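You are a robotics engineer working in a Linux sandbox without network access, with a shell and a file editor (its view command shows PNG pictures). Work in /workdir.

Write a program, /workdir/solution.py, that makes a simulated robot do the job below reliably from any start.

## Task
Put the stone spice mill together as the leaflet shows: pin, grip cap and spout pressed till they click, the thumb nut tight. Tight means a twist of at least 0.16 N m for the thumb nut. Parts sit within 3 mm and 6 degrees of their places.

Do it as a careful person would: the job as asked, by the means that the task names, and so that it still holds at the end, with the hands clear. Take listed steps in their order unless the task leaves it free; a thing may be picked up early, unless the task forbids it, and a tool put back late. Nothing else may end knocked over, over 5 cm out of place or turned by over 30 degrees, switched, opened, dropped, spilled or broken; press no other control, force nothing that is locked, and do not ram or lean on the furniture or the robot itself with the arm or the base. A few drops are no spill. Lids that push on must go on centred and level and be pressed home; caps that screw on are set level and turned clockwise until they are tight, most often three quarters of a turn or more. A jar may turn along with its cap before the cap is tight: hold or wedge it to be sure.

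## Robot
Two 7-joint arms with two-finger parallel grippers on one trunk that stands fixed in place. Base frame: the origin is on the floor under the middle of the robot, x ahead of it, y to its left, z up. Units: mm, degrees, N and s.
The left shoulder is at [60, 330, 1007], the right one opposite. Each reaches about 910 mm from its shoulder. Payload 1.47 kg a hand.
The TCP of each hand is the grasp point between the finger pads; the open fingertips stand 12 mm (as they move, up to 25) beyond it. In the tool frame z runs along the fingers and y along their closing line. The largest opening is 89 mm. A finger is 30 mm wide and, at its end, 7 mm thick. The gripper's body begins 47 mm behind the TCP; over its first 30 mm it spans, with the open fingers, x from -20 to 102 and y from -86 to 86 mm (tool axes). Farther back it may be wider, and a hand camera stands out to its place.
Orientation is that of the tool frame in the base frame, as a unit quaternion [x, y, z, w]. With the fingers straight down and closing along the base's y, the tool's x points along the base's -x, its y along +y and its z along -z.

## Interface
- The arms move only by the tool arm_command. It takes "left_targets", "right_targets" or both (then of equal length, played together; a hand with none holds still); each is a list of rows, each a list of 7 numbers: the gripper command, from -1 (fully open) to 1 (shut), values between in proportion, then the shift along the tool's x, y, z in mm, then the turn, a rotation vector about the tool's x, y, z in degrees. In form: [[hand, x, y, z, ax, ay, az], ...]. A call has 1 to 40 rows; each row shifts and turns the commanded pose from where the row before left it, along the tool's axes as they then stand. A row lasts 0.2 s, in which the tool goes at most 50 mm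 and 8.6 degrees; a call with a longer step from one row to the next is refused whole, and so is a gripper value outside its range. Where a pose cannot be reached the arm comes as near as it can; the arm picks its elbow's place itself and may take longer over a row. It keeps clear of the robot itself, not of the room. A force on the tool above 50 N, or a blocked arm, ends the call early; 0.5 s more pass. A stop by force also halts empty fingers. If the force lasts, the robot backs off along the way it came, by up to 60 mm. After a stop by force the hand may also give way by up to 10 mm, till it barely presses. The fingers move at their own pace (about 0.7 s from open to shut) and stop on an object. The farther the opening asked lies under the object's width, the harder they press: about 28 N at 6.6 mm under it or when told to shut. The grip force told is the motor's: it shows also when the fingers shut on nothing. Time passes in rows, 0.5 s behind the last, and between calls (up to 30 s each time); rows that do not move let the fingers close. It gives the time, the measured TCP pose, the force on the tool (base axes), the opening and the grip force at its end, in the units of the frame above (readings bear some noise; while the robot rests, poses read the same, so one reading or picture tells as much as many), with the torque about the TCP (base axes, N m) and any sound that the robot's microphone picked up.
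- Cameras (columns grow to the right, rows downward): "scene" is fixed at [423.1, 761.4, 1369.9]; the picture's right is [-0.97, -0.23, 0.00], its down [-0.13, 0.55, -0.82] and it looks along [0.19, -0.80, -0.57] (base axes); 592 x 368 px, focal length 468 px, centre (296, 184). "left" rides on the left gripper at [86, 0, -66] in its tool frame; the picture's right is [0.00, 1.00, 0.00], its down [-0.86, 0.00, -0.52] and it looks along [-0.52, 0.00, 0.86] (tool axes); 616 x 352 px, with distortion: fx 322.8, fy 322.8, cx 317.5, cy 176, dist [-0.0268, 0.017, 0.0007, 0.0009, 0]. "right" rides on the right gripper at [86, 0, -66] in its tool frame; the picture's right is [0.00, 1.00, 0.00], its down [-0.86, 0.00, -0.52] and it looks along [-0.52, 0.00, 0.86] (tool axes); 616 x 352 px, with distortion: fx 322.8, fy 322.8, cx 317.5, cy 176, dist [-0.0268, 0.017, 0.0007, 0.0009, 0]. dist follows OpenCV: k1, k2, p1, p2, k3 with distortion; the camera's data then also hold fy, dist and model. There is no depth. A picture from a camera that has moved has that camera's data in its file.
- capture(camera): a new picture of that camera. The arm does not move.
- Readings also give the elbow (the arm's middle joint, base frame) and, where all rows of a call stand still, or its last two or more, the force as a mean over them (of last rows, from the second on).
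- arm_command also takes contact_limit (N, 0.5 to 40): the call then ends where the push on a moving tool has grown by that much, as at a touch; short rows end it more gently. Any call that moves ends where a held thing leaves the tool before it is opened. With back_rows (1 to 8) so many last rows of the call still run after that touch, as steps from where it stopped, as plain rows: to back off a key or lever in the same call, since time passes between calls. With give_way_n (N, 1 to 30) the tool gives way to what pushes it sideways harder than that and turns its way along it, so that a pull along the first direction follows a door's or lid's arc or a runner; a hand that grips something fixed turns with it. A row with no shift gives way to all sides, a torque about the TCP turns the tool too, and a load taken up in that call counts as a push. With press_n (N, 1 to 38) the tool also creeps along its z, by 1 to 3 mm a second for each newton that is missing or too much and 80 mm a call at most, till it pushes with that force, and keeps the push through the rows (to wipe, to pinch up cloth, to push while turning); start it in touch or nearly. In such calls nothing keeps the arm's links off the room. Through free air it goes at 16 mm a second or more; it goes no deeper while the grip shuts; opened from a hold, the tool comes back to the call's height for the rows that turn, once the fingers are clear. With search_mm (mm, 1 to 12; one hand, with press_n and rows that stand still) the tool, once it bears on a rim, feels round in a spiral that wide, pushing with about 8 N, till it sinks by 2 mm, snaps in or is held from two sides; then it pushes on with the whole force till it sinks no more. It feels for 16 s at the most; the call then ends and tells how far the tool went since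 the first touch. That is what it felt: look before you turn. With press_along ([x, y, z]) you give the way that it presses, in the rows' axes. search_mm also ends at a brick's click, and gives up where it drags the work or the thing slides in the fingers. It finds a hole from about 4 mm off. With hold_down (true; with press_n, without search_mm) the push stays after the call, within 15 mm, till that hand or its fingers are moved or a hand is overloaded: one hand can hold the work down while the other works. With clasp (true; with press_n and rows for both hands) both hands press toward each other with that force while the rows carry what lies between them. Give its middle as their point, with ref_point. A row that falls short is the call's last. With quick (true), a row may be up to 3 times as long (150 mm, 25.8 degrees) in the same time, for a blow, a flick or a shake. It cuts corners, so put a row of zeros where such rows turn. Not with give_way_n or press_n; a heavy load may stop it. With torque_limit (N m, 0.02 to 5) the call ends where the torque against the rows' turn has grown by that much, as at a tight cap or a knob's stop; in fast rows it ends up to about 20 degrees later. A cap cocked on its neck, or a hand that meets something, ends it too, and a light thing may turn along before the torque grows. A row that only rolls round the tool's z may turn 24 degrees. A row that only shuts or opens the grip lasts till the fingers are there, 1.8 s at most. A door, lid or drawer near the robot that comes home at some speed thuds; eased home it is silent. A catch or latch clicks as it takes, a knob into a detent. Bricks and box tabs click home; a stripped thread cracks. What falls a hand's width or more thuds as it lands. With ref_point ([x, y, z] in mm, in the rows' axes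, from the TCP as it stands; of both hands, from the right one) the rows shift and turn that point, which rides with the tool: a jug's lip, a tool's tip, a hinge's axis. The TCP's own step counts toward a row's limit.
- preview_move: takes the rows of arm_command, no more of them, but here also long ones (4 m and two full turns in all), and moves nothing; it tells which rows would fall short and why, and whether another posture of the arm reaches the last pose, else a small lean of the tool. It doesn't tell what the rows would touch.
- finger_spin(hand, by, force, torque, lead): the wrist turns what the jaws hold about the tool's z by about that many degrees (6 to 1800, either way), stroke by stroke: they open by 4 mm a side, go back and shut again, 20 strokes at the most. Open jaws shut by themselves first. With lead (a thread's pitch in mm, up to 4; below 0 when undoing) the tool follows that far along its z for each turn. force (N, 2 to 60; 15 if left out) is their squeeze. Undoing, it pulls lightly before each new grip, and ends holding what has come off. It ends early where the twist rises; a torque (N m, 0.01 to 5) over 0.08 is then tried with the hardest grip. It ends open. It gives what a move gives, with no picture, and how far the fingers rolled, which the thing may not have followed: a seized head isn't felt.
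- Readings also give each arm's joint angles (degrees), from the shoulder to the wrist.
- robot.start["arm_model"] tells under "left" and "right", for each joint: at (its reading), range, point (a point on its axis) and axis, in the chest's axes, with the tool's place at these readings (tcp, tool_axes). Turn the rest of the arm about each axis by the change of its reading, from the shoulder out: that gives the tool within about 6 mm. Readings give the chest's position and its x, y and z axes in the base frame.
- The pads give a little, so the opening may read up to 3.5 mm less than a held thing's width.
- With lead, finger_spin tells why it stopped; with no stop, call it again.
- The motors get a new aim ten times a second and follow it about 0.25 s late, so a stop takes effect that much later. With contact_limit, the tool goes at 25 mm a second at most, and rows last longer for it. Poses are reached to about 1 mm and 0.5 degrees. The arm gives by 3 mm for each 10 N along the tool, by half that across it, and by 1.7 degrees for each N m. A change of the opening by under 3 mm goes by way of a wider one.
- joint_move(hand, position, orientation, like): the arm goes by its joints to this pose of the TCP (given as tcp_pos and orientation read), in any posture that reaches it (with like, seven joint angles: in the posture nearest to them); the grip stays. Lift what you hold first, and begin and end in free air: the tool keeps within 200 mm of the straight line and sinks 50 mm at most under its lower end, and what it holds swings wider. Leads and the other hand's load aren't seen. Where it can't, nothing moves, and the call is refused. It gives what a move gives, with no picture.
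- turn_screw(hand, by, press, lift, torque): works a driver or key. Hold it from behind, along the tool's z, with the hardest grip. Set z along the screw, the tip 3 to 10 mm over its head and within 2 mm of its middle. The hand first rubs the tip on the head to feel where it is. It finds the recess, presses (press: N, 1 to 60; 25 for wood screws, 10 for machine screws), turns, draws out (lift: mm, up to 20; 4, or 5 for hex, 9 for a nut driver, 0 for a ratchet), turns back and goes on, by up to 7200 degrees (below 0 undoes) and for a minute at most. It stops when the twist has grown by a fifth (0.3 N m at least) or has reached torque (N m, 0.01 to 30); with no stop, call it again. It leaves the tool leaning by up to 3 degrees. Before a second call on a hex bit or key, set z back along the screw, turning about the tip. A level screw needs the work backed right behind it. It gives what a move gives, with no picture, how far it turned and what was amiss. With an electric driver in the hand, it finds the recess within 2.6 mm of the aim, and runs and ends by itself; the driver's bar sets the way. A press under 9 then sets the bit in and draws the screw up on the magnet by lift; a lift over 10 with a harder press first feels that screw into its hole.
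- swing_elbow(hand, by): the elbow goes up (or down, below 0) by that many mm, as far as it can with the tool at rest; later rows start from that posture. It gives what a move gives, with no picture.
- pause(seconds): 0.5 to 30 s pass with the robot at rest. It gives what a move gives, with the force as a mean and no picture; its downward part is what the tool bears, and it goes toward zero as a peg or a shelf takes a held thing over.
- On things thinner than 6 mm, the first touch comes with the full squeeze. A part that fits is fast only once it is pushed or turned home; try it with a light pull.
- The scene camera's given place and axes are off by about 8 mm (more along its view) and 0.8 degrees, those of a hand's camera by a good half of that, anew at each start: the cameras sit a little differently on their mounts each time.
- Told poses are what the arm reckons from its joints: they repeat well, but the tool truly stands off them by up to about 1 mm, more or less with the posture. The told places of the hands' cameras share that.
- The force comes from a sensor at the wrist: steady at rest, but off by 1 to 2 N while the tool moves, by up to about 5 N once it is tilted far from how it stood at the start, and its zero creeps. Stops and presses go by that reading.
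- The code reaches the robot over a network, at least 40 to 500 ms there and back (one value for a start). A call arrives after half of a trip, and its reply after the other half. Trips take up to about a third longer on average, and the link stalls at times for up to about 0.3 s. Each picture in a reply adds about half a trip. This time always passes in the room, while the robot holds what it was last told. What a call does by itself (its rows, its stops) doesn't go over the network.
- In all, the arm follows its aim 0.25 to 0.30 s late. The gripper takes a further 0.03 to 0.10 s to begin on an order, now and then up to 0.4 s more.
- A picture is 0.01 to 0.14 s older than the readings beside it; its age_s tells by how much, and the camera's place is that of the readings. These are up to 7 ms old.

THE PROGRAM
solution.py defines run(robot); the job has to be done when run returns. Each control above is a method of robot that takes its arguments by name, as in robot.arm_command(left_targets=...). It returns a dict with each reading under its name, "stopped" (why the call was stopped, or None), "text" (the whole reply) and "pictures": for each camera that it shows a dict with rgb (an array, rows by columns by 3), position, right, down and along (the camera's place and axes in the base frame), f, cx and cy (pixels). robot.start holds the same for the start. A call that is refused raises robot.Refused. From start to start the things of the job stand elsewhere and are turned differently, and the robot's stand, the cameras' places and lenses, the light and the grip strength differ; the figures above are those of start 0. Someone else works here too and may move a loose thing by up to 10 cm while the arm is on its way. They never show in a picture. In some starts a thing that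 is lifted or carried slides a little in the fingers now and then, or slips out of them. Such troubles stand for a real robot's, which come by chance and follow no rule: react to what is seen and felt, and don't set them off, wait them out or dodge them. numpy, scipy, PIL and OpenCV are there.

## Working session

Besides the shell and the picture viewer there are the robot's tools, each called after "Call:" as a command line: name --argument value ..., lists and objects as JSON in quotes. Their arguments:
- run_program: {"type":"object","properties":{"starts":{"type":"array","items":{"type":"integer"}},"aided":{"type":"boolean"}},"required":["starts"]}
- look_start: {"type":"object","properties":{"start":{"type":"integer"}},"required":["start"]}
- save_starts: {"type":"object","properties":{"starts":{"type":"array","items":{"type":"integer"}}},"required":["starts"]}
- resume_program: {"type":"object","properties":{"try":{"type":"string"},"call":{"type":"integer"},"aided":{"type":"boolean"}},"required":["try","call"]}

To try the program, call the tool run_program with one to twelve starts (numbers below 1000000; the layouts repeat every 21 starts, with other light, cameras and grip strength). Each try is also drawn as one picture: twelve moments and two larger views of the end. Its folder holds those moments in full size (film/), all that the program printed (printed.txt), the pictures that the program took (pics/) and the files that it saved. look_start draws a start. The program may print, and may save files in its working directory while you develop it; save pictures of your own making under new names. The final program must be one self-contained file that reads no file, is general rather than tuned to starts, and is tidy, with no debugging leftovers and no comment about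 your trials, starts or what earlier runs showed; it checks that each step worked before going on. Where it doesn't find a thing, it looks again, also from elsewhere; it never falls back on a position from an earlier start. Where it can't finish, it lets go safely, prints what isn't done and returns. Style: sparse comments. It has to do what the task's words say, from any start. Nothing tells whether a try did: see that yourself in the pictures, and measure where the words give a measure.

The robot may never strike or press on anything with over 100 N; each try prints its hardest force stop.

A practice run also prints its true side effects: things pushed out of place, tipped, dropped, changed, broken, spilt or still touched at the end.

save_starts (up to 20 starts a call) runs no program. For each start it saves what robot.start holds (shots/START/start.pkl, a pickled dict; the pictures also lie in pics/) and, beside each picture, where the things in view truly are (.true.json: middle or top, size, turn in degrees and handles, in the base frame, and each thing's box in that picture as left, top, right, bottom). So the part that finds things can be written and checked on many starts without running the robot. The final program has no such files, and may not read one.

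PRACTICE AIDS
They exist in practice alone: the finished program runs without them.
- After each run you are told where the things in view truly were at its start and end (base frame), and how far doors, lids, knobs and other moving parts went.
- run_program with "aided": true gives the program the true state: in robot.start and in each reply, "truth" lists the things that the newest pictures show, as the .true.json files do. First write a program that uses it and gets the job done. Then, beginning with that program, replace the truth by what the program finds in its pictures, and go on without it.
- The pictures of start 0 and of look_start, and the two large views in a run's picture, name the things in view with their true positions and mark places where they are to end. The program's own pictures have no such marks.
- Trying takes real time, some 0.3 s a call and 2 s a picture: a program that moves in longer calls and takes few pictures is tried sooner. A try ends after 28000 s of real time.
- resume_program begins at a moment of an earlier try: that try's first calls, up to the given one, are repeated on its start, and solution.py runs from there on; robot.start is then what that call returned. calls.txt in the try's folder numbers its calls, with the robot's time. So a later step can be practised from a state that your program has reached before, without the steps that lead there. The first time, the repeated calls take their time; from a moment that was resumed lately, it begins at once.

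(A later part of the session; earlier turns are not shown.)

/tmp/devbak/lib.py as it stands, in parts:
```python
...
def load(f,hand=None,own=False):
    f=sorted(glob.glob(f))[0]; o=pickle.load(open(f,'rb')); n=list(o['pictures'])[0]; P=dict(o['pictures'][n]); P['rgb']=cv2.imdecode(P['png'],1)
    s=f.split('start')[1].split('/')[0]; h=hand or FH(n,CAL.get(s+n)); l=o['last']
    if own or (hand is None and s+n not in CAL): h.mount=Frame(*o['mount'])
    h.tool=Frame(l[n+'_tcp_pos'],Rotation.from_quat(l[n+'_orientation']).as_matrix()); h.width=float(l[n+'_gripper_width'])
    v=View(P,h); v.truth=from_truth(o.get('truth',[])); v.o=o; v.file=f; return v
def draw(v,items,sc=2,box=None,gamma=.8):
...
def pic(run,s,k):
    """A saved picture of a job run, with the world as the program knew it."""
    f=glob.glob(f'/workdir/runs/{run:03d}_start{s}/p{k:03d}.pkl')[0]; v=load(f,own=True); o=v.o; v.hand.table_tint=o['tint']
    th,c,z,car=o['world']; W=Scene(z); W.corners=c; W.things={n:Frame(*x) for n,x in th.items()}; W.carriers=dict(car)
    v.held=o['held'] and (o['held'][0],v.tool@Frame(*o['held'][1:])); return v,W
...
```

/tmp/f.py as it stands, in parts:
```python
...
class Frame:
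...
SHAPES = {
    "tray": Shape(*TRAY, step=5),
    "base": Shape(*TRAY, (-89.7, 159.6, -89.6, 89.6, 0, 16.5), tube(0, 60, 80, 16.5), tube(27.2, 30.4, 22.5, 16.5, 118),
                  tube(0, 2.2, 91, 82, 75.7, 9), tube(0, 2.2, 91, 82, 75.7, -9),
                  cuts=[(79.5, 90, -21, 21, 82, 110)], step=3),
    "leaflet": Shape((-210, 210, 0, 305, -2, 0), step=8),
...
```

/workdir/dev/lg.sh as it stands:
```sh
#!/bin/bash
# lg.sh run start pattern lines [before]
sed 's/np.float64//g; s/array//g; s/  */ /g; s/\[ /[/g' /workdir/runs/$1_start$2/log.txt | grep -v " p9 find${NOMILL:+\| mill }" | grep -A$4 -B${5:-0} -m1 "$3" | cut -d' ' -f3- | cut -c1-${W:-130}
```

Call:
run_program --starts '[66,70,73,74,75,76,78,79,80,81,82,83]' --aided true

```text
start 66: the program ran to its end; ended at 671 s after 249 calls; force stops 0; side effects: none; picture: runs/023_start66/film.png
truly, at the start (base frame, mm): spice mill base middle [715.0, 66.0, 782.0], turned -129.0 degrees; top millstone middle [891.0, 225.0, 778.0], turned -128.0 degrees; brass spacer middle [679.0, 264.0, 738.0], turned -68.0 degrees; drive bar middle [779.0, 267.0, 740.0], turned -143.0 degrees; steel washer middle [518.0, -138.0, 745.0], turned -134.0 degrees; leather washer middle [471.0, -93.0, 745.0], turned -134.0 degrees; mill grip middle [563.0, 118.0, 757.0], turned 168.0 degrees; flour cup middle [562.0, -57.0, 748.0], turned -103.0 degrees; flour sieve middle [496.0, 80.0, 740.0], turned 120.0 degrees; pivot pin middle [568.0, -187.0, 773.0], turned 136.0 degrees; thumb nut middle [583.0, 177.0, 739.0], turned -146.0 degrees; grip cap middle [801.0, 360.0, 739.0], turned 145.0 degrees; flour spout middle [681.0, -236.0, 739.0], turned -148.0 degrees; parts rest middle [514.0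, -135.0, 743.0], turned 136.0 degrees
truly, at the end (base frame, mm): spice mill base middle [715.0, 66.0, 782.0], turned -129.0 degrees; top millstone middle [738.0, 94.0, 882.0], turned -129.0 degrees; drive bar middle [737.0, 93.0, 860.0], turned -130.0 degrees; steel washer middle [737.0, 93.0, 872.0], turned -100.0 degrees; leather washer middle [705.0, 121.0, 862.0], turned -42.0 degrees; mill grip middle [704.0, 121.0, 892.0], turned -177.0 degrees; flour cup middle [663.0, 1.0, 766.0], turned -23.0 degrees; flour sieve middle [663.0, 1.0, 787.0], turned -159.0 degrees; thumb nut middle [737.0, 93.0, 884.0], turned 164.0 degrees; grip cap middle [704.0, 122.0, 931.0], turned 128.0 degrees; flour spout middle [680.0, 23.0, 821.0], turned -129.0 degrees; parts rest middle [514.0, -135.0, 743.0], turned 136.0 degrees
flour sieve: the flour sieve is not where it should be
The mill is assembled.

start 70: the program ran to its end; ended at 616 s after 221 calls; force stops 0; side effects: none; picture: runs/023_start70/film.png
truly, at the start (base frame, mm): spice mill base middle [697.0, 66.0, 782.0], turned -132.0 degrees; top millstone middle [910.0, 209.0, 778.0], turned -118.0 degrees; brass spacer middle [636.0, 214.0, 738.0], turned 87.0 degrees; drive bar middle [583.0, 146.0, 740.0], turned -129.0 degrees; steel washer middle [534.0, -130.0, 745.0], turned -135.0 degrees; leather washer middle [488.0, -84.0, 745.0], turned -135.0 degrees; mill grip middle [693.0, 247.0, 757.0], turned 105.0 degrees; flour cup middle [685.0, -315.0, 748.0], turned -6.0 degrees; flour sieve middle [411.0, -17.0, 740.0], turned 78.0 degrees; pivot pin middle [584.0, -180.0, 773.0], turned 135.0 degrees; thumb nut middle [496.0, 32.0, 739.0], turned 74.0 degrees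; grip cap middle [825.0, 368.0, 739.0], turned -5.0 degrees; flour spout middle [569.0, -52.0, 739.0], turned -54.0 degrees; parts rest middle [531.0, -127.0, 743.0], turned 135.0 degrees
truly, at the end (base frame, mm): spice mill base middle [697.0, 67.0, 782.0], turned -132.0 degrees; top millstone middle [720.0, 94.0, 882.0], turned -131.0 degrees; drive bar middle [720.0, 93.0, 860.0], turned -131.0 degrees; steel washer middle [720.0, 93.0, 872.0], turned -95.0 degrees; leather washer middle [686.0, 124.0, 862.0], turned -41.0 degrees; mill grip middle [686.0, 122.0, 892.0], turned 94.0 degrees; flour sieve middle [641.0, 5.0, 787.0], turned 67.0 degrees; thumb nut middle [720.0, 93.0, 884.0], turned 12.0 degrees; grip cap middle [686.0, 123.0, 931.0], turned -23.0 degrees; flour spout middle [660.0, 26.0, 821.0], turned -132.0 degrees; parts rest middle [531.0, -127.0, 743.0], turned 135.0 degrees
The mill is assembled.

start 73: the program ran to its end; ended at 781 s after 238 calls; force stops 0; side effects: none; picture: runs/023_start73/film.png
truly, at the start (base frame, mm): spice mill base middle [690.0, 7.0, 782.0], turned -90.0 degrees; top millstone middle [738.0, 234.0, 778.0], turned -63.0 degrees; brass spacer middle [817.0, 36.0, 738.0], turned 120.0 degrees; drive bar middle [558.0, 292.0, 740.0], turned -114.0 degrees; steel washer middle [628.0, -250.0, 745.0], turned -98.0 degrees; leather washer middle [563.0, -241.0, 745.0], turned -98.0 degrees; mill grip middle [599.0, 194.0, 757.0], turned -164.0 degrees; flour cup middle [798.0, -236.0, 748.0], turned 80.0 degrees; flour sieve middle [531.0, -75.0, 740.0], turned 6.0 degrees; pivot pin middle [697.0, -260.0, 773.0], turned 172.0 degrees; thumb nut middle [808.0, -171.0, 739.0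], turned 6.0 degrees; grip cap middle [552.0, 167.0, 739.0], turned -90.0 degrees; flour spout middle [712.0, -164.0, 739.0], turned -53.0 degrees; kulfi stick middle [556.0, 414.0, 798.0], turned -90.0 degrees; kulfi stick middle [556.0, 450.0, 798.0], turned -90.0 degrees; kulfi stick middle [556.0, 486.0, 798.0], turned -90.0 degrees
truly, at the end (base frame, mm): spice mill base middle [641.0, 15.0, 782.0], turned -76.0 degrees; top millstone middle [631.0, 48.0, 882.0], turned -76.0 degrees; drive bar middle [631.0, 48.0, 860.0], turned -75.0 degrees; steel washer middle [632.0, 48.0, 872.0], turned -127.0 degrees; leather washer middle [589.0, 38.0, 862.0], turned -124.0 degrees; mill grip middle [588.0, 37.0, 892.0], turned -149.0 degrees; flour cup middle [661.0, -68.0, 766.0], turned 170.0 degrees; flour sieve middle [662.0, -67.0, 791.0], turned 68.0 degrees; thumb nut middle [632.0, 48.0, 884.0], turned -64.0 degrees; grip cap middle [588.0, 37.0, 931.0], turned -105.0 degrees; flour spout middle [654.0, -39.0, 821.0], turned -76.0 degrees; kulfi stick middle [556.0, 414.0, 798.0], turned -90.0 degrees; kulfi stick middle [556.0, 450.0, 798.0], turned -90.0 degrees; kulfi stick middle [556.0, 486.0, 798.0], turned -90.0 degrees; kulfi stick middle [556.0, 522.0, 798.0], turned -90.0 degrees; kulfi stick middle [556.0, 558.0, 798.0], turned -90.0 degrees
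The mill is assembled.

start 74: the program ran to its end; ended at 649 s after 242 calls; force stops 0; side effects: none; picture: runs/023_start74/film.png
truly, at the start (base frame, mm): spice mill base middle [702.0, -108.0, 782.0], turned -92.0 degrees; top millstone middle [721.0, 136.0, 778.0], turned -61.0 degrees; brass spacer middle [594.0, 197.0, 738.0], turned 120.0 degrees; drive bar middle [572.0, 107.0, 740.0], turned 131.0 degrees; steel washer middle [737.0, -351.0, 745.0], turned -101.0 degrees; leather washer middle [673.0, -339.0, 745.0], turned -101.0 degrees; mill grip middle [580.0, 41.0, 757.0], turned -85.0 degrees; flour cup middle [543.0, -98.0, 748.0], turned -116.0 degrees; flour sieve middle [561.0, -386.0, 740.0], turned -101.0 degrees; pivot pin middle [806.0, -364.0, 773.0], turned 169.0 degrees; thumb nut middle [704.0, -277.0, 739.0], turned -175.0 degrees; grip cap middle [525.0, 196.0, 739.0], turned 17.0 degrees; flour spout middle [568.0, -295.0, 739.0], turned 9.0 degrees; kulfi stick middle [556.0, 314.0, 798.0], turned -90.0 degrees; kulfi stick middle [556.0, 350.0, 798.0], turned -90.0 degrees; kulfi stick middle [556.0, 386.0, 798.0], turned -90.0 degrees
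truly, at the end (base frame, mm): spice mill base middle [702.0, -108.0, 782.0], turned -92.0 degrees; top millstone middle [703.0, -73.0, 882.0], turned -93.0 degrees; drive bar middle [703.0, -73.0, 860.0], turned 87.0 degrees; steel washer middle [703.0, -73.0, 872.0], turned -142.0 degrees; leather washer middle [660.0, -71.0, 862.0], turned -133.0 degrees; mill grip middle [659.0, -70.0, 892.0], turned -91.0 degrees; flour cup middle [700.0, -192.0, 766.0], turned -71.0 degrees; flour sieve middle [700.0, -193.0, 787.0], turned 21.0 degrees; thumb nut middle [703.0, -73.0, 884.0], turned 135.0 degrees; grip cap middle [659.0, -71.0, 931.0], turned -1.0 degrees; flour spout middle [701.0, -163.0, 821.0], turned -91.0 degrees; kulfi stick middle [556.0, 386.0, 798.0], turned -90.0 degrees; kulfi stick middle [556.0, 422.0, 798.0], turned -90.0 degrees; kulfi stick middle [556.0, 350.0, 798.0], turned -90.0 degrees; kulfi stick middle [556.0, 458.0, 798.0], turned -90.0 degrees; kulfi stick middle [556.0, 494.0, 798.0], turned -90.0 degrees
flour sieve: the flour sieve slipped out of the fingers
The mill is assembled.

start 75: the program ran to its end; ended at 664 s after 255 calls; force stops 0; side effects: none; picture: runs/023_start75/film.png
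truly, at the start (base frame, mm): spice mill base middle [699.0, 44.0, 782.0], turned -92.0 degrees; top millstone middle [709.0, 260.0, 778.0], turned -87.0 degrees; brass spacer middle [539.0, 148.0, 738.0], turned 146.0 degrees; drive bar middle [527.0, 336.0, 740.0], turned 101.0 degrees; steel washer middle [750.0, -223.0, 745.0], turned -85.0 degrees; leather washer middle [685.0, -228.0, 745.0], turned -85.0 degrees; mill grip middle [601.0, 237.0, 757.0], turned -104.0 degrees; flour cup middle [771.0, -138.0, 748.0], turned -17.0 degrees; flour sieve middle [670.0, -150.0, 740.0], turned -90.0 degrees; pivot pin middle [820.0, -217.0, 773.0], turned -175.0 degrees; thumb nut middle [543.0, 99.0, 739.0], turned -158.0 degrees; grip cap middle [546.0, -25.0, 739.0], turned 66.0 degrees; flour spout middle [587.0, -140.0, 739.0], turned 144.0 degrees; kulfi stick middle [556.0, 464.0, 798.0], turned -90.0 degrees; kulfi stick middle [556.0, 500.0, 798.0], turned -90.0 degrees; kulfi stick middle [556.0, 536.0, 798.0], turned -90.0 degrees
truly, at the end (base frame, mm): spice mill base middle [699.0, 44.0, 782.0], turned -92.0 degrees; top millstone middle [701.0, 79.0, 882.0], turned -92.0 degrees; drive bar middle [701.0, 80.0, 860.0], turned 88.0 degrees; leather washer middle [657.0, 81.0, 862.0], turned -136.0 degrees; mill grip middle [657.0, 81.0, 892.0], turned -112.0 degrees; flour cup middle [696.0, -39.0, 766.0], turned 42.0 degrees; flour sieve middle [696.0, -40.0, 787.0], turned -37.0 degrees; thumb nut middle [701.0, 79.0, 884.0], turned 47.0 degrees; grip cap middle [657.0, 81.0, 931.0], turned 74.0 degrees; flour spout middle [698.0, -11.0, 821.0], turned -92.0 degrees; stick holder middle [554.0, 575.0, 744.0], turned -90.0 degrees; green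 mould lid middle [665.0, 475.0, 739.0], turned 180.0 degrees
thumb nut: the thumb nut is not where it should be
The mill is assembled.

start 76: the program ran to its end; ended at 724 s after 222 calls; force stops 0; side effects: none; picture: runs/023_start76/film.png
truly, at the start (base frame, mm): spice mill base middle [702.0, 69.0, 782.0], turned 92.0 degrees; top millstone middle [801.0, 361.0, 778.0], turned 76.0 degrees; brass spacer middle [517.0, -75.0, 738.0], turned 123.0 degrees; drive bar middle [667.0, 260.0, 740.0], turned -84.0 degrees; steel washer middle [752.0, -212.0, 745.0], turned -94.0 degrees; leather washer middle [687.0, -208.0, 745.0], turned -94.0 degrees; mill grip middle [768.0, 248.0, 757.0], turned 97.0 degrees; flour cup middle [692.0, -115.0, 748.0], turned -64.0 degrees; flour sieve middle [578.0, -145.0, 740.0], turned -57.0 degrees; pivot pin middle [822.0, -217.0, 773.0], turned 176.0 degrees; thumb nut middle [567.0, 0.0, 739.0], turned -178.0 degrees; grip cap middle [529.0, 50.0, 739.0], turned 63.0 degrees; flour spout middle [597.0, 248.0, 739.0], turned -151.0 degrees; kulfi stick middle [556.0, 464.0, 798.0], turned -90.0 degrees; kulfi stick middle [556.0, 500.0, 798.0], turned -90.0 degrees; kulfi stick middle [556.0, 536.0, 798.0], turned -90.0 degrees
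truly, at the end (base frame, mm): spice mill base middle [702.0, 69.0, 782.0], turned 92.0 degrees; top millstone middle [703.0, 34.0, 882.0], turned 92.0 degrees; drive bar middle [703.0, 34.0, 860.0], turned -88.0 degrees; steel washer middle [703.0, 34.0, 872.0], turned -94.0 degrees; leather washer middle [748.0, 35.0, 862.0], turned -133.0 degrees; mill grip middle [748.0, 35.0, 892.0], turned 74.0 degrees; flour sieve middle [700.0, 153.0, 787.0], turned -82.0 degrees; thumb nut middle [703.0, 34.0, 884.0], turned 120.0 degrees; grip cap middle [747.0, 35.0, 931.0], turned 70.0 degrees; flour spout middle [700.0, 124.0, 821.0], turned 92.0 degrees; kulfi stick middle [556.0, 464.0, 798.0], turned -90.0 degrees; kulfi stick middle [556.0, 500.0, 798.0], turned -90.0 degrees; kulfi stick middle [556.0, 536.0, 798.0], turned -90.0 degrees; kulfi stick middle [556.0, 572.0, 798.0], turned -90.0 degrees; kulfi stick middle [556.0, 608.0, 798.0], turned -90.0 degrees; stick holder middle [554.0, 575.0, 744.0], turned -90.0 degrees
The mill is assembled.

start 78: the program ran to its end; ended at 537 s after 211 calls; force stops 0; side effects: none; picture: runs/023_start78/film.png
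truly, at the start (base frame, mm): spice mill base middle [666.0, 66.0, 782.0], turned -141.0 degrees; top millstone middle [848.0, 237.0, 778.0], turned 142.0 degrees; brass spacer middle [591.0, 172.0, 738.0], turned -50.0 degrees; drive bar middle [668.0, 271.0, 740.0], turned -146.0 degrees; steel washer middle [472.0, -169.0, 745.0], turned -136.0 degrees; leather washer middle [427.0, -123.0, 745.0], turned -136.0 degrees; mill grip middle [628.0, 214.0, 757.0], turned 21.0 degrees; flour cup middle [489.0, -30.0, 748.0], turned 69.0 degrees; flour sieve middle [359.0, -31.0, 740.0], turned -143.0 degrees; pivot pin middle [521.0, -219.0, 773.0], turned 134.0 degrees; thumb nut middle [406.0, 12.0, 739.0], turned -55.0 degrees; grip cap middle [670.0, 350.0, 739.0], turned -25.0 degrees; flour spout middle [515.0, 141.0, 739.0], turned 159.0 degrees; parts rest middle [469.0, -166.0, 743.0], turned 134.0 degrees
truly, at the end (base frame, mm): spice mill base middle [666.0, 66.0, 782.0], turned -141.0 degrees; top millstone middle [695.0, 88.0, 882.0], turned -142.0 degrees; drive bar middle [694.0, 88.0, 860.0], turned -142.0 degrees; steel washer middle [693.0, 88.0, 872.0], turned -112.0 degrees; leather washer middle [427.0, -123.0, 745.0], turned -136.0 degrees; mill grip middle [628.0, 214.0, 757.0], turned 21.0 degrees; flour cup middle [489.0, -30.0, 748.0], turned 69.0 degrees; flour sieve middle [359.0, -31.0, 740.0], turned -143.0 degrees; thumb nut middle [438.0, 70.0, 742.0], turned 123.0 degrees; grip cap middle [670.0, 350.0, 739.0], turned -25.0 degrees; flour spout middle [515.0, 141.0, 739.0], turned 159.0 degrees; parts rest middle [469.0, -166.0, 743.0], turned 134.0 degrees; spice mill leaflet middle [788.0, -118.0, 863.0], turned -135.0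 degrees
thumb nut: the thumb nut slipped out of the fingers
thumb nut: the thumb nut is not where it should be
thumb nut: the left hand fell short
thumb nut: the left hand did not get out of the way
thumb nut: the left hand did not get out of the way
thumb nut: the left hand did not get out of the way
thumb nut: the left hand did not get out of the way
thumb nut: the left hand did not get out of the way
thumb nut: the left hand did not get out of the way
Stopped: the thumb nut could not be fitted.
Not done: thumb nut, leather washer, mill grip, grip cap, flour cup, flour sieve, flour spout.

start 79: the program ran to its end; ended at 587 s after 213 calls; force stops 0; side effects: none; picture: runs/023_start79/film.png
truly, at the start (base frame, mm): spice mill base middle [690.0, 107.0, 782.0], turned -90.0 degrees; top millstone middle [743.0, 342.0, 778.0], turned -69.0 degrees; brass spacer middle [633.0, 259.0, 738.0], turned 170.0 degrees; drive bar middle [527.0, 301.0, 740.0], turned -102.0 degrees; steel washer middle [679.0, -151.0, 745.0], turned -91.0 degrees; leather washer middle [614.0, -149.0, 745.0], turned -91.0 degrees; mill grip middle [534.0, 132.0, 757.0], turned 126.0 degrees; flour cup middle [778.0, -81.0, 748.0], turned -89.0 degrees; flour sieve middle [653.0, -74.0, 740.0], turned -9.0 degrees; pivot pin middle [749.0, -152.0, 773.0], turned 179.0 degrees; thumb nut middle [548.0, 83.0, 739.0], turned -93.0 degrees; grip cap middle [635.0, 309.0, 739.0], turned -160.0 degrees; flour spout middle [548.0, -48.0, 739.0], turned 1.0 degrees; parts rest middle [674.0, -150.0, 743.0], turned 179.0 degrees; kulfi stick middle [556.0, 514.0, 798.0], turned -90.0 degrees
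truly, at the end (base frame, mm): spice mill base middle [690.0, 107.0, 782.0], turned -90.0 degrees; top millstone middle [689.0, 142.0, 882.0], turned -90.0 degrees; drive bar middle [689.0, 142.0, 860.0], turned -90.0 degrees; steel washer middle [690.0, 143.0, 872.0], turned -128.0 degrees; leather washer middle [645.0, 142.0, 862.0], turned -34.0 degrees; mill grip middle [645.0, 142.0, 892.0], turned 137.0 degrees; flour cup middle [690.0, 24.0, 766.0], turned -28.0 degrees; flour sieve middle [690.0, 24.0, 787.0], turned 36.0 degrees; thumb nut middle [690.0, 142.0, 884.0], turned -144.0 degrees; grip cap middle [645.0, 143.0, 931.0], turned -175.0 degrees; flour spout middle [690.0, 52.0, 821.0], turned -90.0 degrees
The mill is assembled.

start 80: the program ran to its end; ended at 671 s after 256 calls; force stops 0; side effects: none; picture: runs/023_start80/film.png
truly, at the start (base frame, mm): spice mill base middle [720.0, 70.0, 782.0], turned -131.0 degrees; top millstone middle [909.0, 220.0, 778.0], turned -114.0 degrees; brass spacer middle [803.0, 352.0, 738.0], turned 179.0 degrees; drive bar middle [725.0, 311.0, 740.0], turned -29.0 degrees; steel washer middle [566.0, -191.0, 745.0], turned -136.0 degrees; leather washer middle [522.0, -144.0, 745.0], turned -136.0 degrees; mill grip middle [578.0, 115.0, 757.0], turned 148.0 degrees; flour cup middle [622.0, -107.0, 748.0], turned 130.0 degrees; flour sieve middle [549.0, -25.0, 740.0], turned -94.0 degrees; pivot pin middle [615.0, -241.0, 773.0], turned 134.0 degrees; thumb nut middle [372.0, -24.0, 739.0], turned -117.0 degrees; grip cap middle [669.0, 243.0, 739.0], turned 104.0 degrees; flour spout middle [509.0, 66.0, 739.0], turned -154.0 degrees; parts rest middle [563.0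, -187.0, 743.0], turned 134.0 degrees
truly, at the end (base frame, mm): spice mill base middle [720.0, 71.0, 782.0], turned -131.0 degrees; top millstone middle [742.0, 98.0, 882.0], turned -131.0 degrees; drive bar middle [742.0, 98.0, 860.0], turned 50.0 degrees; steel washer middle [743.0, 98.0, 872.0], turned -92.0 degrees; leather washer middle [708.0, 127.0, 862.0], turned -171.0 degrees; mill grip middle [708.0, 127.0, 892.0], turned 162.0 degrees; flour cup middle [665.0, 6.0, 766.0], turned 151.0 degrees; flour sieve middle [665.0, 5.0, 787.0], turned -89.0 degrees; thumb nut middle [742.0, 97.0, 884.0], turned -169.0 degrees; grip cap middle [709.0, 127.0, 931.0], turned 104.0 degrees; flour spout middle [683.0, 29.0, 821.0], turned -131.0 degrees; parts rest middle [563.0, -187.0, 743.0], turned 134.0 degrees
drive bar: the drive bar is not where it should be
The mill is assembled.

start 81: the program ran to its end; ended at 720 s after 235 calls; force stops 0; side effects: none; picture: runs/023_start81/film.png
truly, at the start (base frame, mm): spice mill base middle [664.0, 3.0, 782.0], turned -91.0 degrees; top millstone middle [759.0, 244.0, 778.0], turned -76.0 degrees; brass spacer middle [621.0, 234.0, 738.0], turned 24.0 degrees; drive bar middle [594.0, 185.0, 740.0], turned 17.0 degrees; steel washer middle [790.0, -273.0, 745.0], turned -80.0 degrees; leather washer middle [726.0, -284.0, 745.0], turned -80.0 degrees; mill grip middle [640.0, 329.0, 757.0], turned 8.0 degrees; flour cup middle [524.0, -24.0, 748.0], turned -74.0 degrees; flour sieve middle [664.0, -175.0, 740.0], turned -81.0 degrees; pivot pin middle [859.0, -261.0, 773.0], turned -170.0 degrees; thumb nut middle [554.0, -302.0, 739.0], turned 83.0 degrees; grip cap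 middle [548.0, 261.0, 739.0], turned -7.0 degrees; flour spout middle [582.0, -213.0, 739.0], turned 35.0 degrees; kulfi stick middle [556.0, 414.0, 798.0], turned -90.0 degrees; kulfi stick middle [556.0, 450.0, 798.0], turned -90.0 degrees; kulfi stick middle [556.0, 486.0, 798.0], turned -90.0 degrees
truly, at the end (base frame, mm): spice mill base middle [664.0, 3.0, 782.0], turned -91.0 degrees; top millstone middle [664.0, 38.0, 882.0], turned -91.0 degrees; drive bar middle [664.0, 38.0, 860.0], turned -91.0 degrees; steel washer middle [664.0, 38.0, 872.0], turned 75.0 degrees; leather washer middle [619.0, 39.0, 862.0], turned -3.0 degrees; mill grip middle [619.0, 39.0, 892.0], turned -18.0 degrees; flour cup middle [661.0, -81.0, 766.0], turned -28.0 degrees; flour sieve middle [660.0, -80.0, 787.0], turned -28.0 degrees; thumb nut middle [664.0, 38.0, 884.0], turned 2.0 degrees; grip cap middle [620.0, 39.0, 931.0], turned -18.0 degrees; flour spout middle [663.0, -53.0, 821.0], turned -90.0 degrees; kulfi stick middle [556.0, 414.0, 798.0], turned -90.0 degrees; kulfi stick middle [556.0, 450.0, 798.0], turned -90.0 degrees; kulfi stick middle [556.0, 486.0, 798.0], turned -90.0 degrees; kulfi stick middle [556.0, 522.0, 798.0], turned -90.0 degrees; kulfi stick middle [556.0, 558.0, 798.0], turned -90.0 degrees
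drive bar: the drive bar is not where it should be
The mill is assembled.

start 82: the program ran to its end; ended at 664 s after 237 calls; force stops 0; side effects: none; picture: runs/023_start82/film.png
truly, at the start (base frame, mm): spice mill base middle [691.0, -7.0, 782.0], turned -92.0 degrees; top millstone middle [756.0, 236.0, 778.0], turned -77.0 degrees; brass spacer middle [566.0, 192.0, 738.0], turned -61.0 degrees; drive bar middle [594.0, 298.0, 740.0], turned 69.0 degrees; steel washer middle [698.0, -278.0, 745.0], turned -97.0 degrees; leather washer middle [633.0, -270.0, 745.0], turned -97.0 degrees; mill grip middle [632.0, 238.0, 757.0], turned 74.0 degrees; flour cup middle [785.0, -199.0, 748.0], turned -75.0 degrees; flour sieve middle [539.0, 18.0, 740.0], turned 175.0 degrees; pivot pin middle [767.0, -287.0, 773.0], turned 173.0 degrees; thumb nut middle [887.0, -272.0, 739.0], turned -72.0 degrees; grip cap middle [511.0, 312.0, 739.0], turned -164.0 degrees; flour spout middle [546.0, -186.0, 739.0], turned -53.0 degrees; kulfi stick middle [556.0, 414.0, 798.0], turned -90.0 degrees; kulfi stick middle [556.0, 450.0, 798.0], turned -90.0 degrees; kulfi stick middle [556.0, 486.0, 798.0], turned -90.0 degrees
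truly, at the end (base frame, mm): spice mill base middle [691.0, -7.0, 782.0], turned -92.0 degrees; top millstone middle [692.0, 29.0, 882.0], turned -92.0 degrees; drive bar middle [692.0, 29.0, 860.0], turned 88.0 degrees; steel washer middle [692.0, 28.0, 872.0], turned -152.0 degrees; leather washer middle [647.0, 30.0, 862.0], turned -133.0 degrees; mill grip middle [647.0, 30.0, 892.0], turned 61.0 degrees; flour sieve middle [689.0, -90.0, 787.0], turned -153.0 degrees; thumb nut middle [692.0, 28.0, 884.0], turned -114.0 degrees; grip cap middle [648.0, 30.0, 931.0], turned 169.0 degrees; flour spout middle [689.0, -62.0, 821.0], turned -92.0 degrees; kulfi stick middle [556.0, 414.0, 798.0], turned -90.0 degrees; green mould lid middle [665.0, 425.0, 739.0], turned 180.0 degrees
The mill is assembled.

start 83: the program ran to its end; ended at 745 s after 239 calls; force stops 0; side effects: none; picture: runs/023_start83/film.png
truly, at the start (base frame, mm): spice mill base middle [711.0, -5.0, 782.0], turned -89.0 degrees; top millstone middle [723.0, 206.0, 778.0], turned -80.0 degrees; brass spacer middle [655.0, 314.0, 738.0], turned 51.0 degrees; drive bar middle [580.0, 233.0, 740.0], turned 69.0 degrees; steel washer middle [695.0, -260.0, 745.0], turned -93.0 degrees; leather washer middle [630.0, -257.0, 745.0], turned -93.0 degrees; mill grip middle [538.0, 93.0, 757.0], turned -17.0 degrees; flour cup middle [724.0, -184.0, 748.0], turned -101.0 degrees; flour sieve middle [569.0, -126.0, 740.0], turned -93.0 degrees; pivot pin middle [765.0, -263.0, 773.0], turned 177.0 degrees; thumb nut middle [833.0, -303.0, 739.0], turned 151.0 degrees; grip cap middle [514.0, 202.0, 739.0], turned -140.0 degrees; flour spout middle [563.0,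 24.0, 739.0], turned 120.0 degrees; kulfi stick middle [556.0, 414.0, 798.0], turned -90.0 degrees
truly, at the end (base frame, mm): spice mill base middle [711.0, -5.0, 782.0], turned -89.0 degrees; top millstone middle [710.0, 30.0, 882.0], turned -90.0 degrees; drive bar middle [710.0, 30.0, 860.0], turned 90.0 degrees; leather washer middle [666.0, 30.0, 862.0], turned -132.0 degrees; mill grip middle [667.0, 30.0, 892.0], turned -1.0 degrees; flour cup middle [712.0, -88.0, 766.0], turned -41.0 degrees; flour sieve middle [712.0, -88.0, 787.0], turned -32.0 degrees; thumb nut middle [711.0, 30.0, 884.0], turned 150.0 degrees; grip cap middle [666.0, 30.0, 931.0], turned -149.0 degrees; flour spout middle [712.0, -61.0, 821.0], turned -89.0 degrees; kulfi stick middle [556.0, 414.0, 798.0], turned -90.0 degrees; kulfi stick middle [556.0, 450.0, 798.0], turned -90.0 degrees; kulfi stick middle [556.0, 486.0, 798.0], turned -90.0 degrees; kulfi stick middle [556.0, 522.0, 798.0], turned -90.0 degrees; kulfi stick middle [556.0, 558.0, 798.0], turned -90.0 degrees; kulfi stick middle [556.0, 594.0, 798.0], turned -90.0 degrees
thumb nut: the thumb nut slipped out of the fingers
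The mill is assembled.
```

```bash
cd /workdir/dev; grep "plan.* base \|slid base" ../runs/023_start73/log.txt | cut -c1-150; W=150 ./lg.sh 023 73 "plan sieve" 18; grep -A9 -m1 "held sieve" ../runs/023_start73/trace.txt | grep -v "##" | sed 's/  */ /g' | cut -c1-250; echo; NOMILL=1 W=150 ./lg.sh 023 78 "plan nut" 22;  grep -B12 -A8 -m1 "fell short" ../runs/023_start78/trace.txt | sed 's/  */ /g' | cut -c1-250
```

```text
134s #41 p14 plan spacer 64.0 base (('left', 8, 14, 435), 2) (array([605.,  43., 729.]), 0) True
166s #48 p15  slid base [9.1 2.2 0.1] [ 0.1  -0.28  0.78] 8.2 None
p48 plan sieve 0.9 sieve (('right', 0, 14, 0), 0) None False
p49 pick sieve [0.4 0.1 0. ] 0.0 0.4 true[-1.8 -1. -0.8]
p49 shut 56.1 [0. -0.1 -0.1] [0.2 0.1 0. ]
p50 held sieve [-0. -0.1 1.8] 0.28 0.28 true[0.1 -2.3 -0.6] xy[0.1 0.3] 0.32
p50 mill [-0.3 -0.4 -0.1] 0.1 0.57 true[0.4 0.4 0.7] yaw-0.4
p50 on cup [0.3 -0.1 0. ] 0.41 true[0.3 -1.2 0.7]
p50 down sieve [1. 0.2 7.9] [0.5 -0.1 0.8] False
p50 felt [-3.5 -0.6 4. ] [8. 1. 7.5] False
p50 felt [-3.3 -3.4 4.6] [7.6 -0.9 6.8] False
p50 felt [0.7 -2.2 0.8] [7.2 5.1 5.3] False
p51 mill [0.1 0. 0.3] -0.2 0.53 true[0.2 0.3 0.3] yaw-0.2
p51 placed sieve [-0.6 -0.5 3.8] 0.42 true[0.5 -1.1 -0.9] tilt8
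p51 plan spout 4.7 spout (('right', 2, 7, 0), -66) None False
p52 pick spout [0. -2.6 0. ] -0.3 0.54 true[0.2 0.3 -0.8] yaw-0.1
p52 shut 38.1 [0.3 -0.7 -0.2] [0.2 -0.1 0.3]
p53 held spout [-0.1 -0. -0.8] 0.57 0.44 true[-0.2 0.9 -0.9] yaw-0.4 xy[0.1 -0.9] 0.51
p53 mill [0.2 -0.6 -1.1] 0.2 0.52 true[0. 0.9 1.4] yaw-0.4
p53 down spout [-0.6 -0.8 2.4] [-1.6 -1.2 -0.3] True
p54 mill [-0.4 -0.1 1.3] 0.2 0.49 true[0.4 1. 0.1] yaw-0.6
#40 131.2 r n10 {'contact_limit': 3} p[ 627.8 -174.7 762.7] hd15 ln14 miss4.3 F[0.5 0.3 0.4] T[-0.02 0.05 0. ] w56.1 g27.7 q[23, 33, -7, 113, 10, 21, -7] ['stopped in row 10 (right hand): the force on the tool changed by as much as was asked; the com
#41 133.7 r n7 {} p[ 627.3 -174.9 798.6] hd15 ln14 miss0.6 F[0.1 0.3 0.1] T[-0.05 0.02 -0.01] w66.6 g0.0 q[24, 28, -8, 114, 9, 25, -6] []
#42 148.1 r n18 {} p[ 350.5 -398.9 1031.2] hd0 ln10 miss1.6 F[0.3 0.1 0.1] T[0. 0.07 0.01] w66.6 g0.1 q[10, -48, -18, 146, -14, 71, 0] []
#43 153.0 l n20 {} p[714.2 126. 873. ] hd-15 ln14 miss3.1 F[-0.4 0.1 0.2] T[ 0. -0.06 0. ] w13.3 g0.1 q[-3, 41, 28, 83, -25, 47, 17] []
#44 154.5 l n3 {} p[712.5 124.6 874.2] hd-15 ln14 miss0.7 F[-0.5 0. 0. ] T[ 0. -0.09 0. ] w13.3 g0.0 q[-3, 41, 28, 84, -25, 47, 16] []
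#46 158.3 l n10 {'contact_limit': 3} p[713.2 122.9 846.4] hd-15 ln14 miss0.6 F[-0.2 0.2 0.4] T[-0.02 -0.04 -0.01] w13.3 g0.0 q[-2, 43, 27, 84, -26, 44, 17] []

p29 plan nut 1.2 nut (('left', 0, 14, 0), 27) None False
p30 pick nut [-0.5 -1.2 0. ] 0.0 0.6 true[-0.4 0.3 0.1]
p30 shut 27.5 [-0.1 0.1 -0.3] [-0.6 0.9 0.2]
p30 TROUBLE nut the thumb nut slipped out of the fingers 
p32 glimpse nut [([477., 38., 738.]), ([354., -40., 764.])]
p34 checked nut 0.5 [472.3 30.4 737.1] 45 true d[-1.9 -0.7 1. ] tilt90 wide 32
p34 plan nut 10.6 nut (('left', 2, 35, (0.0)), -81) (([442., 59., 730.]), 3) False
p35 pick nut [-3.1 -2.2 0. ] -5.7 0.41 true d[0.7 1.8 1.8] tilt90
p35 shut 27.9 [0.4 -0.5 0.2] [-1.2 -1.5 1.5]
p36 held nut [0. 0. 1.2] 0.31 0.27 true[-0.6 1.1 -9.6] tilt48 xy[-0.6 0.4] 0.30
p36 aside nut 3 [0.6 0.3 0.9] [-0.5 -0.1 0.6]
p37 glimpse nut [([443., 60., 738.]), ([428., 172., 738.])]
p39 checked nut 0.6 [443.4 60.3 729.9] 0 true d[0.6 -0.3 3.7] tilt43 wide 37
p39 plan nut 0.2 nut (('left', 0, 14, 0), 5) None False
p40 pick nut [2.2 -1.3 0. ] 0.0 0.39 true[-1.6 0.9 -6.9] tilt43
p40 shut 29.3 [-0.1 -0.8 -0.4] [-0.6 0.6 0.1]
p41 held nut [0. 0. -0.9] 0.33 0.3 true[-1.3 1.5 -8.3] tilt43 xy[0.5 -0.2] 0.34
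p41 down nut [0.4 -0.4 5.9] [-0.4 0.3 0.6] False
p41 felt [5.2 10.2 -0.7] [-0.5 0.7 0.5] False
p42 placed nut [-0. -0. 1.8] 0.03 true[-8.7 43.4 -21.6] tilt180
p42 TROUBLE nut the thumb nut is not where it should be 
p44 glimpse nut [([687., 132., 869.])]
p46 checked nut 0.25 [685.8 131.5 877.2] 180 true d[-0.8 -0.5 0.2] tilt180 wide 44
#184 492.7 l n10 {} p[330.6 32.3 860.3] hd-33 ln31 miss1.0 F[-0.3 1.1 -0.2] T[-0.14 -0.05 -0.08] w88.9 g0.0 q[8, -17, 50, 164, 20, -1, 6] []
#186 495.2 l n9 {} p[439.4 199.8 860.2] hd-33 ln31 miss1.2 F[-0.6 1.1 0. ] T[-0.11 -0.08 -0.07] w88.9 g0.1 q[50, -15, -28, 164, 31, -1, -44] []
## checked nut 0.68 [452.6 70.9 743.3] 90 true d[-1.6 0.5 0.7] tilt90 wide 61
## plan nut 33.3 nut (('left', 2, 49, np.float64(-0.0)), 1) (array([444., 67., 733.]), 20) False
#188 504.2 l n10 {} p[437.5 80.8 797.8] hd-33 ln49 miss0.6 F[-0.9 1.1 -0.5] T[-0.13 -0.13 -0.08] w40.7 g0.1 q[165, -40, -126, 158, 22, -60, -37] []
## pick nut [-0.7 -0.6 0. ] -0.1 0.46 true d[-0.9 1.2 0.7] tilt90
#190 507.0 l n10 {'contact_limit': 3} p[436.6 79.6 766.7] hd-33 ln49 miss0.9 F[-1.1 1.4 -0.4] T[-0.14 -0.15 -0.08] w40.7 g0.2 q[164, -53, -127, 155, 20, -67, -45] []
#191 508.4 l n3 {} p[436.7 79.5 766.9] hd-33 ln49 miss0.8 F[-0.7 1.4 0.7] T[-0.13 -0.1 -0.12] w27.3 g27.7 q[164, -53, -127, 155, 20, -67, -45] []
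## shut 27.3 [ 0.2 -0.8 0.5] [-0.7 1.4 0.7]
#192 510.0 l n5 {} p[436.6 79.7 787.9] hd-33 ln49 miss0.9 F[-0.7 1.6 -0.7] T[-0.15 -0.07 -0.14] w27.3 g28.0 q[162, -48, -122, 157, 24, -64, -44] []
#193 512.8 l n15 {} p[452.4 64. 787.8] hd-34 ln6 miss26.1 F[-0.2 -0.3 -0.1] T[ 0.05 -0.05 -0.03] w27.3 g27.4 q[175, -87, -90, 86, 97, -95, -133] ['left hand out of reach, approached as far as the arm can: row 10 (row 10: joint 1, 6 at its end (1 is a
#194 513.6 l n5 {} p[452.2 65.4 787.5] hd-34 ln6 miss26.8 F[-0.5 -0.5 -0.4] T[ 0.08 -0.08 -0.03] w27.3 g27.6 q[175, -87, -90, 86, 97, -95, -133] ['left hand out of reach, approached as far as the arm can: row 1 (row 1: joint 1, 6 at its end (1 is at 
## TROUBLE nut the left hand fell short 
#195 515.5 l n10 {} p[451.5 66.9 855. ] hd-34 ln6 miss22.8 F[-0.1 -0.3 -0.1] T[ 0.06 -0.02 -0.03] w27.3 g27.9 q[176, -77, -91, 84, 108, -95, -135] ['left hand out of reach, approached as far as the arm can: row 7 (row 7: joint 1, 6 at its end (1 is a
#196 517.8 l n7 {} p[452.6 62.4 805.3] hd-34 ln6 miss2.1 F[-0.3 -0.5 -0.1] T[ 0.09 -0.07 -0.03] w27.3 g28.0 q[176, -85, -89, 85, 100, -95, -133] []
#197 521.4 l n15 {'contact_limit': 3.0} p[452.5 62.6 762.5] hd-34 ln6 miss2.6 F[-0.5 -0.5 0.2] T[ 0.08 -0.07 -0.02] w27.3 g27.7 q[175, -92, -89, 86, 93, -95, -133] ['stopped in row 15 (left hand): the force on the tool changed by as much as was asked
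## put down nut [-0.7 1.6 -0.7] [-0.5 -0.5 0.2]
#198 523.8 l n8 {} p[452.2 62.3 804.3] hd-34 ln6 miss0.5 F[-0.2 -0.4 0.2] T[ 0.08 -0.04 -0.03] w37.2 g0.0 q[176, -85, -89, 85, 99, -95, -133] []
#199 524.8 l n18 {} p[451.3 64.9 860.6] hd-34 ln6 miss426.3 F[-0.4 0.2 0. ] T[-0.02 -0.06 -0.01] w37.2 g0.0 q[175, -76, -90, 84, 108, -95, -134] ['left hand out of reach, approached as far as the arm can: row 2 (row 2: joint 1, 6 at its end (1 is at 
## TROUBLE nut the left hand did not get out of the way 
#200 526.2 l n10 {} p[449.9 66.3 893.8] hd-34 ln5 miss57.4 F[-0.3 -0.4 0.1] T[ 0.08 -0.06 -0.02] w37.2 g0.2 q[175, -71, -91, 82, 113, -95, -136] ['left hand out of reach, approached as far as the arm can: row 4 (row 4: joint 1, 6 at its end (1 is at 
```

```bash
cd /workdir/dev; export OMP_NUM_THREADS=1; NOMILL=1 W=150 ./lg.sh 023 78 "checked nut 0.25" 22 | tail -n +2; grep -E "^#(1[67][0-9]|18[0-8]) " ../runs/023_start78/trace.txt | sed 's/  */ /g; s/F\[.*q\[/q[/' | cut -c1-170; grep -m1 "^#193" ../runs/023_start78/trace.txt | cut -c100-; python3 - <<'E'
import pickle,glob
s=pickle.load(open(sorted(glob.glob('/workdir/shots/*/start.pkl'))[0],'rb'))
print(s['arm_model']['left']['range'],s['arm_model']['right']['range'])
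E
cat > t37.py <<'E'
from lib import *
ims=[]
for s,k,n in ((78,35,'nut'),(78,36,'nut'),(78,39,'nut'),(78,40,'nut'),(78,41,'nut'),(73,50,'sieve'),(73,51,'sieve'),(73,54,'sieve')):
    v,W=pic(23,s,k)
    at=v.held[1] if v.held and v.held[0]==n else W.things.get(n) or Frame([443.4,60.3,730])
    ims.append(cv2.resize(draw(v,[(SHAPES[n],at)],sc=3,box=60 if n=='nut' else 100),(360,360)))
cv2.imwrite('/tmp/m.png',np.vstack([np.hstack(ims[:4]),np.hstack(ims[4:])]))
E
python3 t37.py
```

```text
p48 checked nut 0.31 [686.2 132.2 877.2] 180 true d[-1.2 -1.2 0.2] tilt180 wide 44
p49 glimpse nut []
p50 glimpse nut []
p51 glimpse nut []
p52 glimpse nut [([686., 137., 869.])]
p53 glimpse nut []
p54 glimpse nut []
p55 glimpse nut [([353., -43., 764.])]
p57 checked nut 0.18 [341.5 -12.6 764.3] 90 true d[338.4 150.2 104.7] tilt180 wide 55
p58 glimpse nut []
p58 plan nut 66.3 nut (('left', 10, 49, (0.0)), 68) (([449., 74., 747.]), 103) False
p59 pick nut [-1.2 -0.3 0. ] 6.0 0.53 true d[-0. -0.9 0.2] tilt180
p59 shut 27.3 [-0.5 1. 0.9] [-2.1 3.6 0. ]
p60 held nut [-0. -0. -0.1] 0.43 0.42 true[-6.1 4.2 -20.1] tilt103 xy[0.3 -0.4] 0.46
p60 aside nut 103 [-0.6 -0.2 0.2] [-0.1 -1.2 0.6]
p61 glimpse nut [([443., 77., 738.]), ([350., -33., 764.]), ([426., 187., 738.])]
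p63 checked nut 0.68 [452.6 70.9 743.3] 90 true d[-1.6 0.5 0.7] tilt90 wide 61
p63 plan nut 33.3 nut (('left', 2, 49, (-0.0)), 1) (([444., 67., 733.]), 20) False
p64 pick nut [-0.7 -0.6 0. ] -0.1 0.46 true d[-0.9 1.2 0.7] tilt90
p64 shut 27.3 [0.2 -0.8 0.5] [-0.7 1.4 0.7]
p64 TROUBLE nut the left hand fell short 
p64 put down nut [-0.7 1.6 -0.7] [-0.5 -0.5 0.2]
#161 422.1 l n12 {} p[231.4 -49.5 860.2] hd-52 ln31 miss1.0 q[10, -18, 71, 158, 51, 1, -19] []
#163 426.9 l n20 {} p[ 350.8 399.1 1030.6] hd-0 ln10 miss1.7 q[-18, -45, 2, 146, 4, 69, -18] []
#164 431.5 l n20 {} p[387.6 73.3 859. ] hd-52 ln31 miss1.5 q[38, -9, 8, 156, 66, 5, -71] []
#166 438.8 l n19 {} p[ 350.6 400.6 1030.2] hd-0 ln10 miss1.2 q[-18, -45, 2, 146, 4, 69, -18] []
#167 442.0 r n13 {} p[ 595.9 -244.5 1001.4] hd9 ln31 miss1.6 q[-4, -6, 13, 130, 3, 24, -2] []
#169 451.3 r n12 {} p[ 349.2 -399.2 1028.5] hd-0 ln10 miss2.0 q[-13, -45, -2, 147, 1, 69, -14] []
#170 455.9 l n20 {} p[679.3 123. 918.4] hd50 ln49 miss2.1 q[-105, -52, 120, 91, -7, 47, 86] []
#172 458.9 l n11 {'contact_limit': 3} p[679.5 123.6 892.5] hd56 ln49 miss0.9 q[-108, -57, 121, 86, -3, 52, 90] []
#173 460.5 l n3 {} p[678.9 124.6 892.8] hd56 ln49 miss1.6 q[-108, -57, 121, 86, -3, 52, 89] []
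#174 462.1 l n5 {} p[679.6 123.5 914.1] hd56 ln49 miss0.4 q[-108, -55, 121, 85, -5, 54, 89] []
#175 470.8 l n40 {} p[460. 68.6 780.8] hd-33 ln28 miss1.9 q[-122, -42, 148, 94, 19, 78, -14] []
#176 471.6 l n1 {} p[460. 68.6 780.9] hd-33 ln28 miss1.9 q[-122, -42, 148, 94, 19, 78, -14] []
#178 474.4 l n10 {'contact_limit': 3} p[458.9 66.9 759.7] hd-33 ln28 miss4.4 q[-121, -45, 148, 94, 20, 76, -14] ['stopped in row 10 (left hand): the force on the tool cha
#179 476.8 l n8 {} p[458.6 66.8 803.3] hd-34 ln28 miss0.8 q[-120, -41, 146, 94, 19, 81, -14] []
#180 481.4 l n20 {} p[ 350.5 399.7 1030.6] hd-0 ln10 miss1.2 q[-142, 59, 145, 144, -33, 80, 18] []
#181 485.3 l n0 {'joint_move': 1} p[ 350.2 399.7 1029.7] hd-0 ln10 miss1.2 q[-13, -45, -2, 146, 1, 69, -15] []
#182 488.7 l n14 {} p[390.6 113.3 959.1] hd-33 ln31 miss1.6 q[17, -34, 19, 160, 24, 23, -17] []
#184 492.7 l n10 {} p[330.6 32.3 860.3] hd-33 ln31 miss1.0 q[8, -17, 50, 164, 20, -1, 6] []
#186 495.2 l n9 {} p[439.4 199.8 860.2] hd-33 ln31 miss1.2 q[50, -15, -28, 164, 31, -1, -44] []
#188 504.2 l n10 {} p[437.5 80.8 797.8] hd-33 ln49 miss0.6 q[165, -40, -126, 158, 22, -60, -37] []
w27.3 g27.4 q[175, -87, -90, 86, 97, -95, -133] ['left hand out of reach, approached as far as the arm can: row 10 (row 10: joint 1, 6 at its end (1 is at the s']
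[[-175.0, 175.0], [-116.0, 118.0], [-175.0, 175.0], [-3.0, 181.0], [-175.0, 175.0], [-95.0, 178.0], [-175.0, 175.0]] [[-175.0, 175.0], [-116.0, 118.0], [-175.0, 175.0], [-3.0, 181.0], [-175.0, 175.0], [-95.0, 178.0], [-175.0, 175.0]]
```

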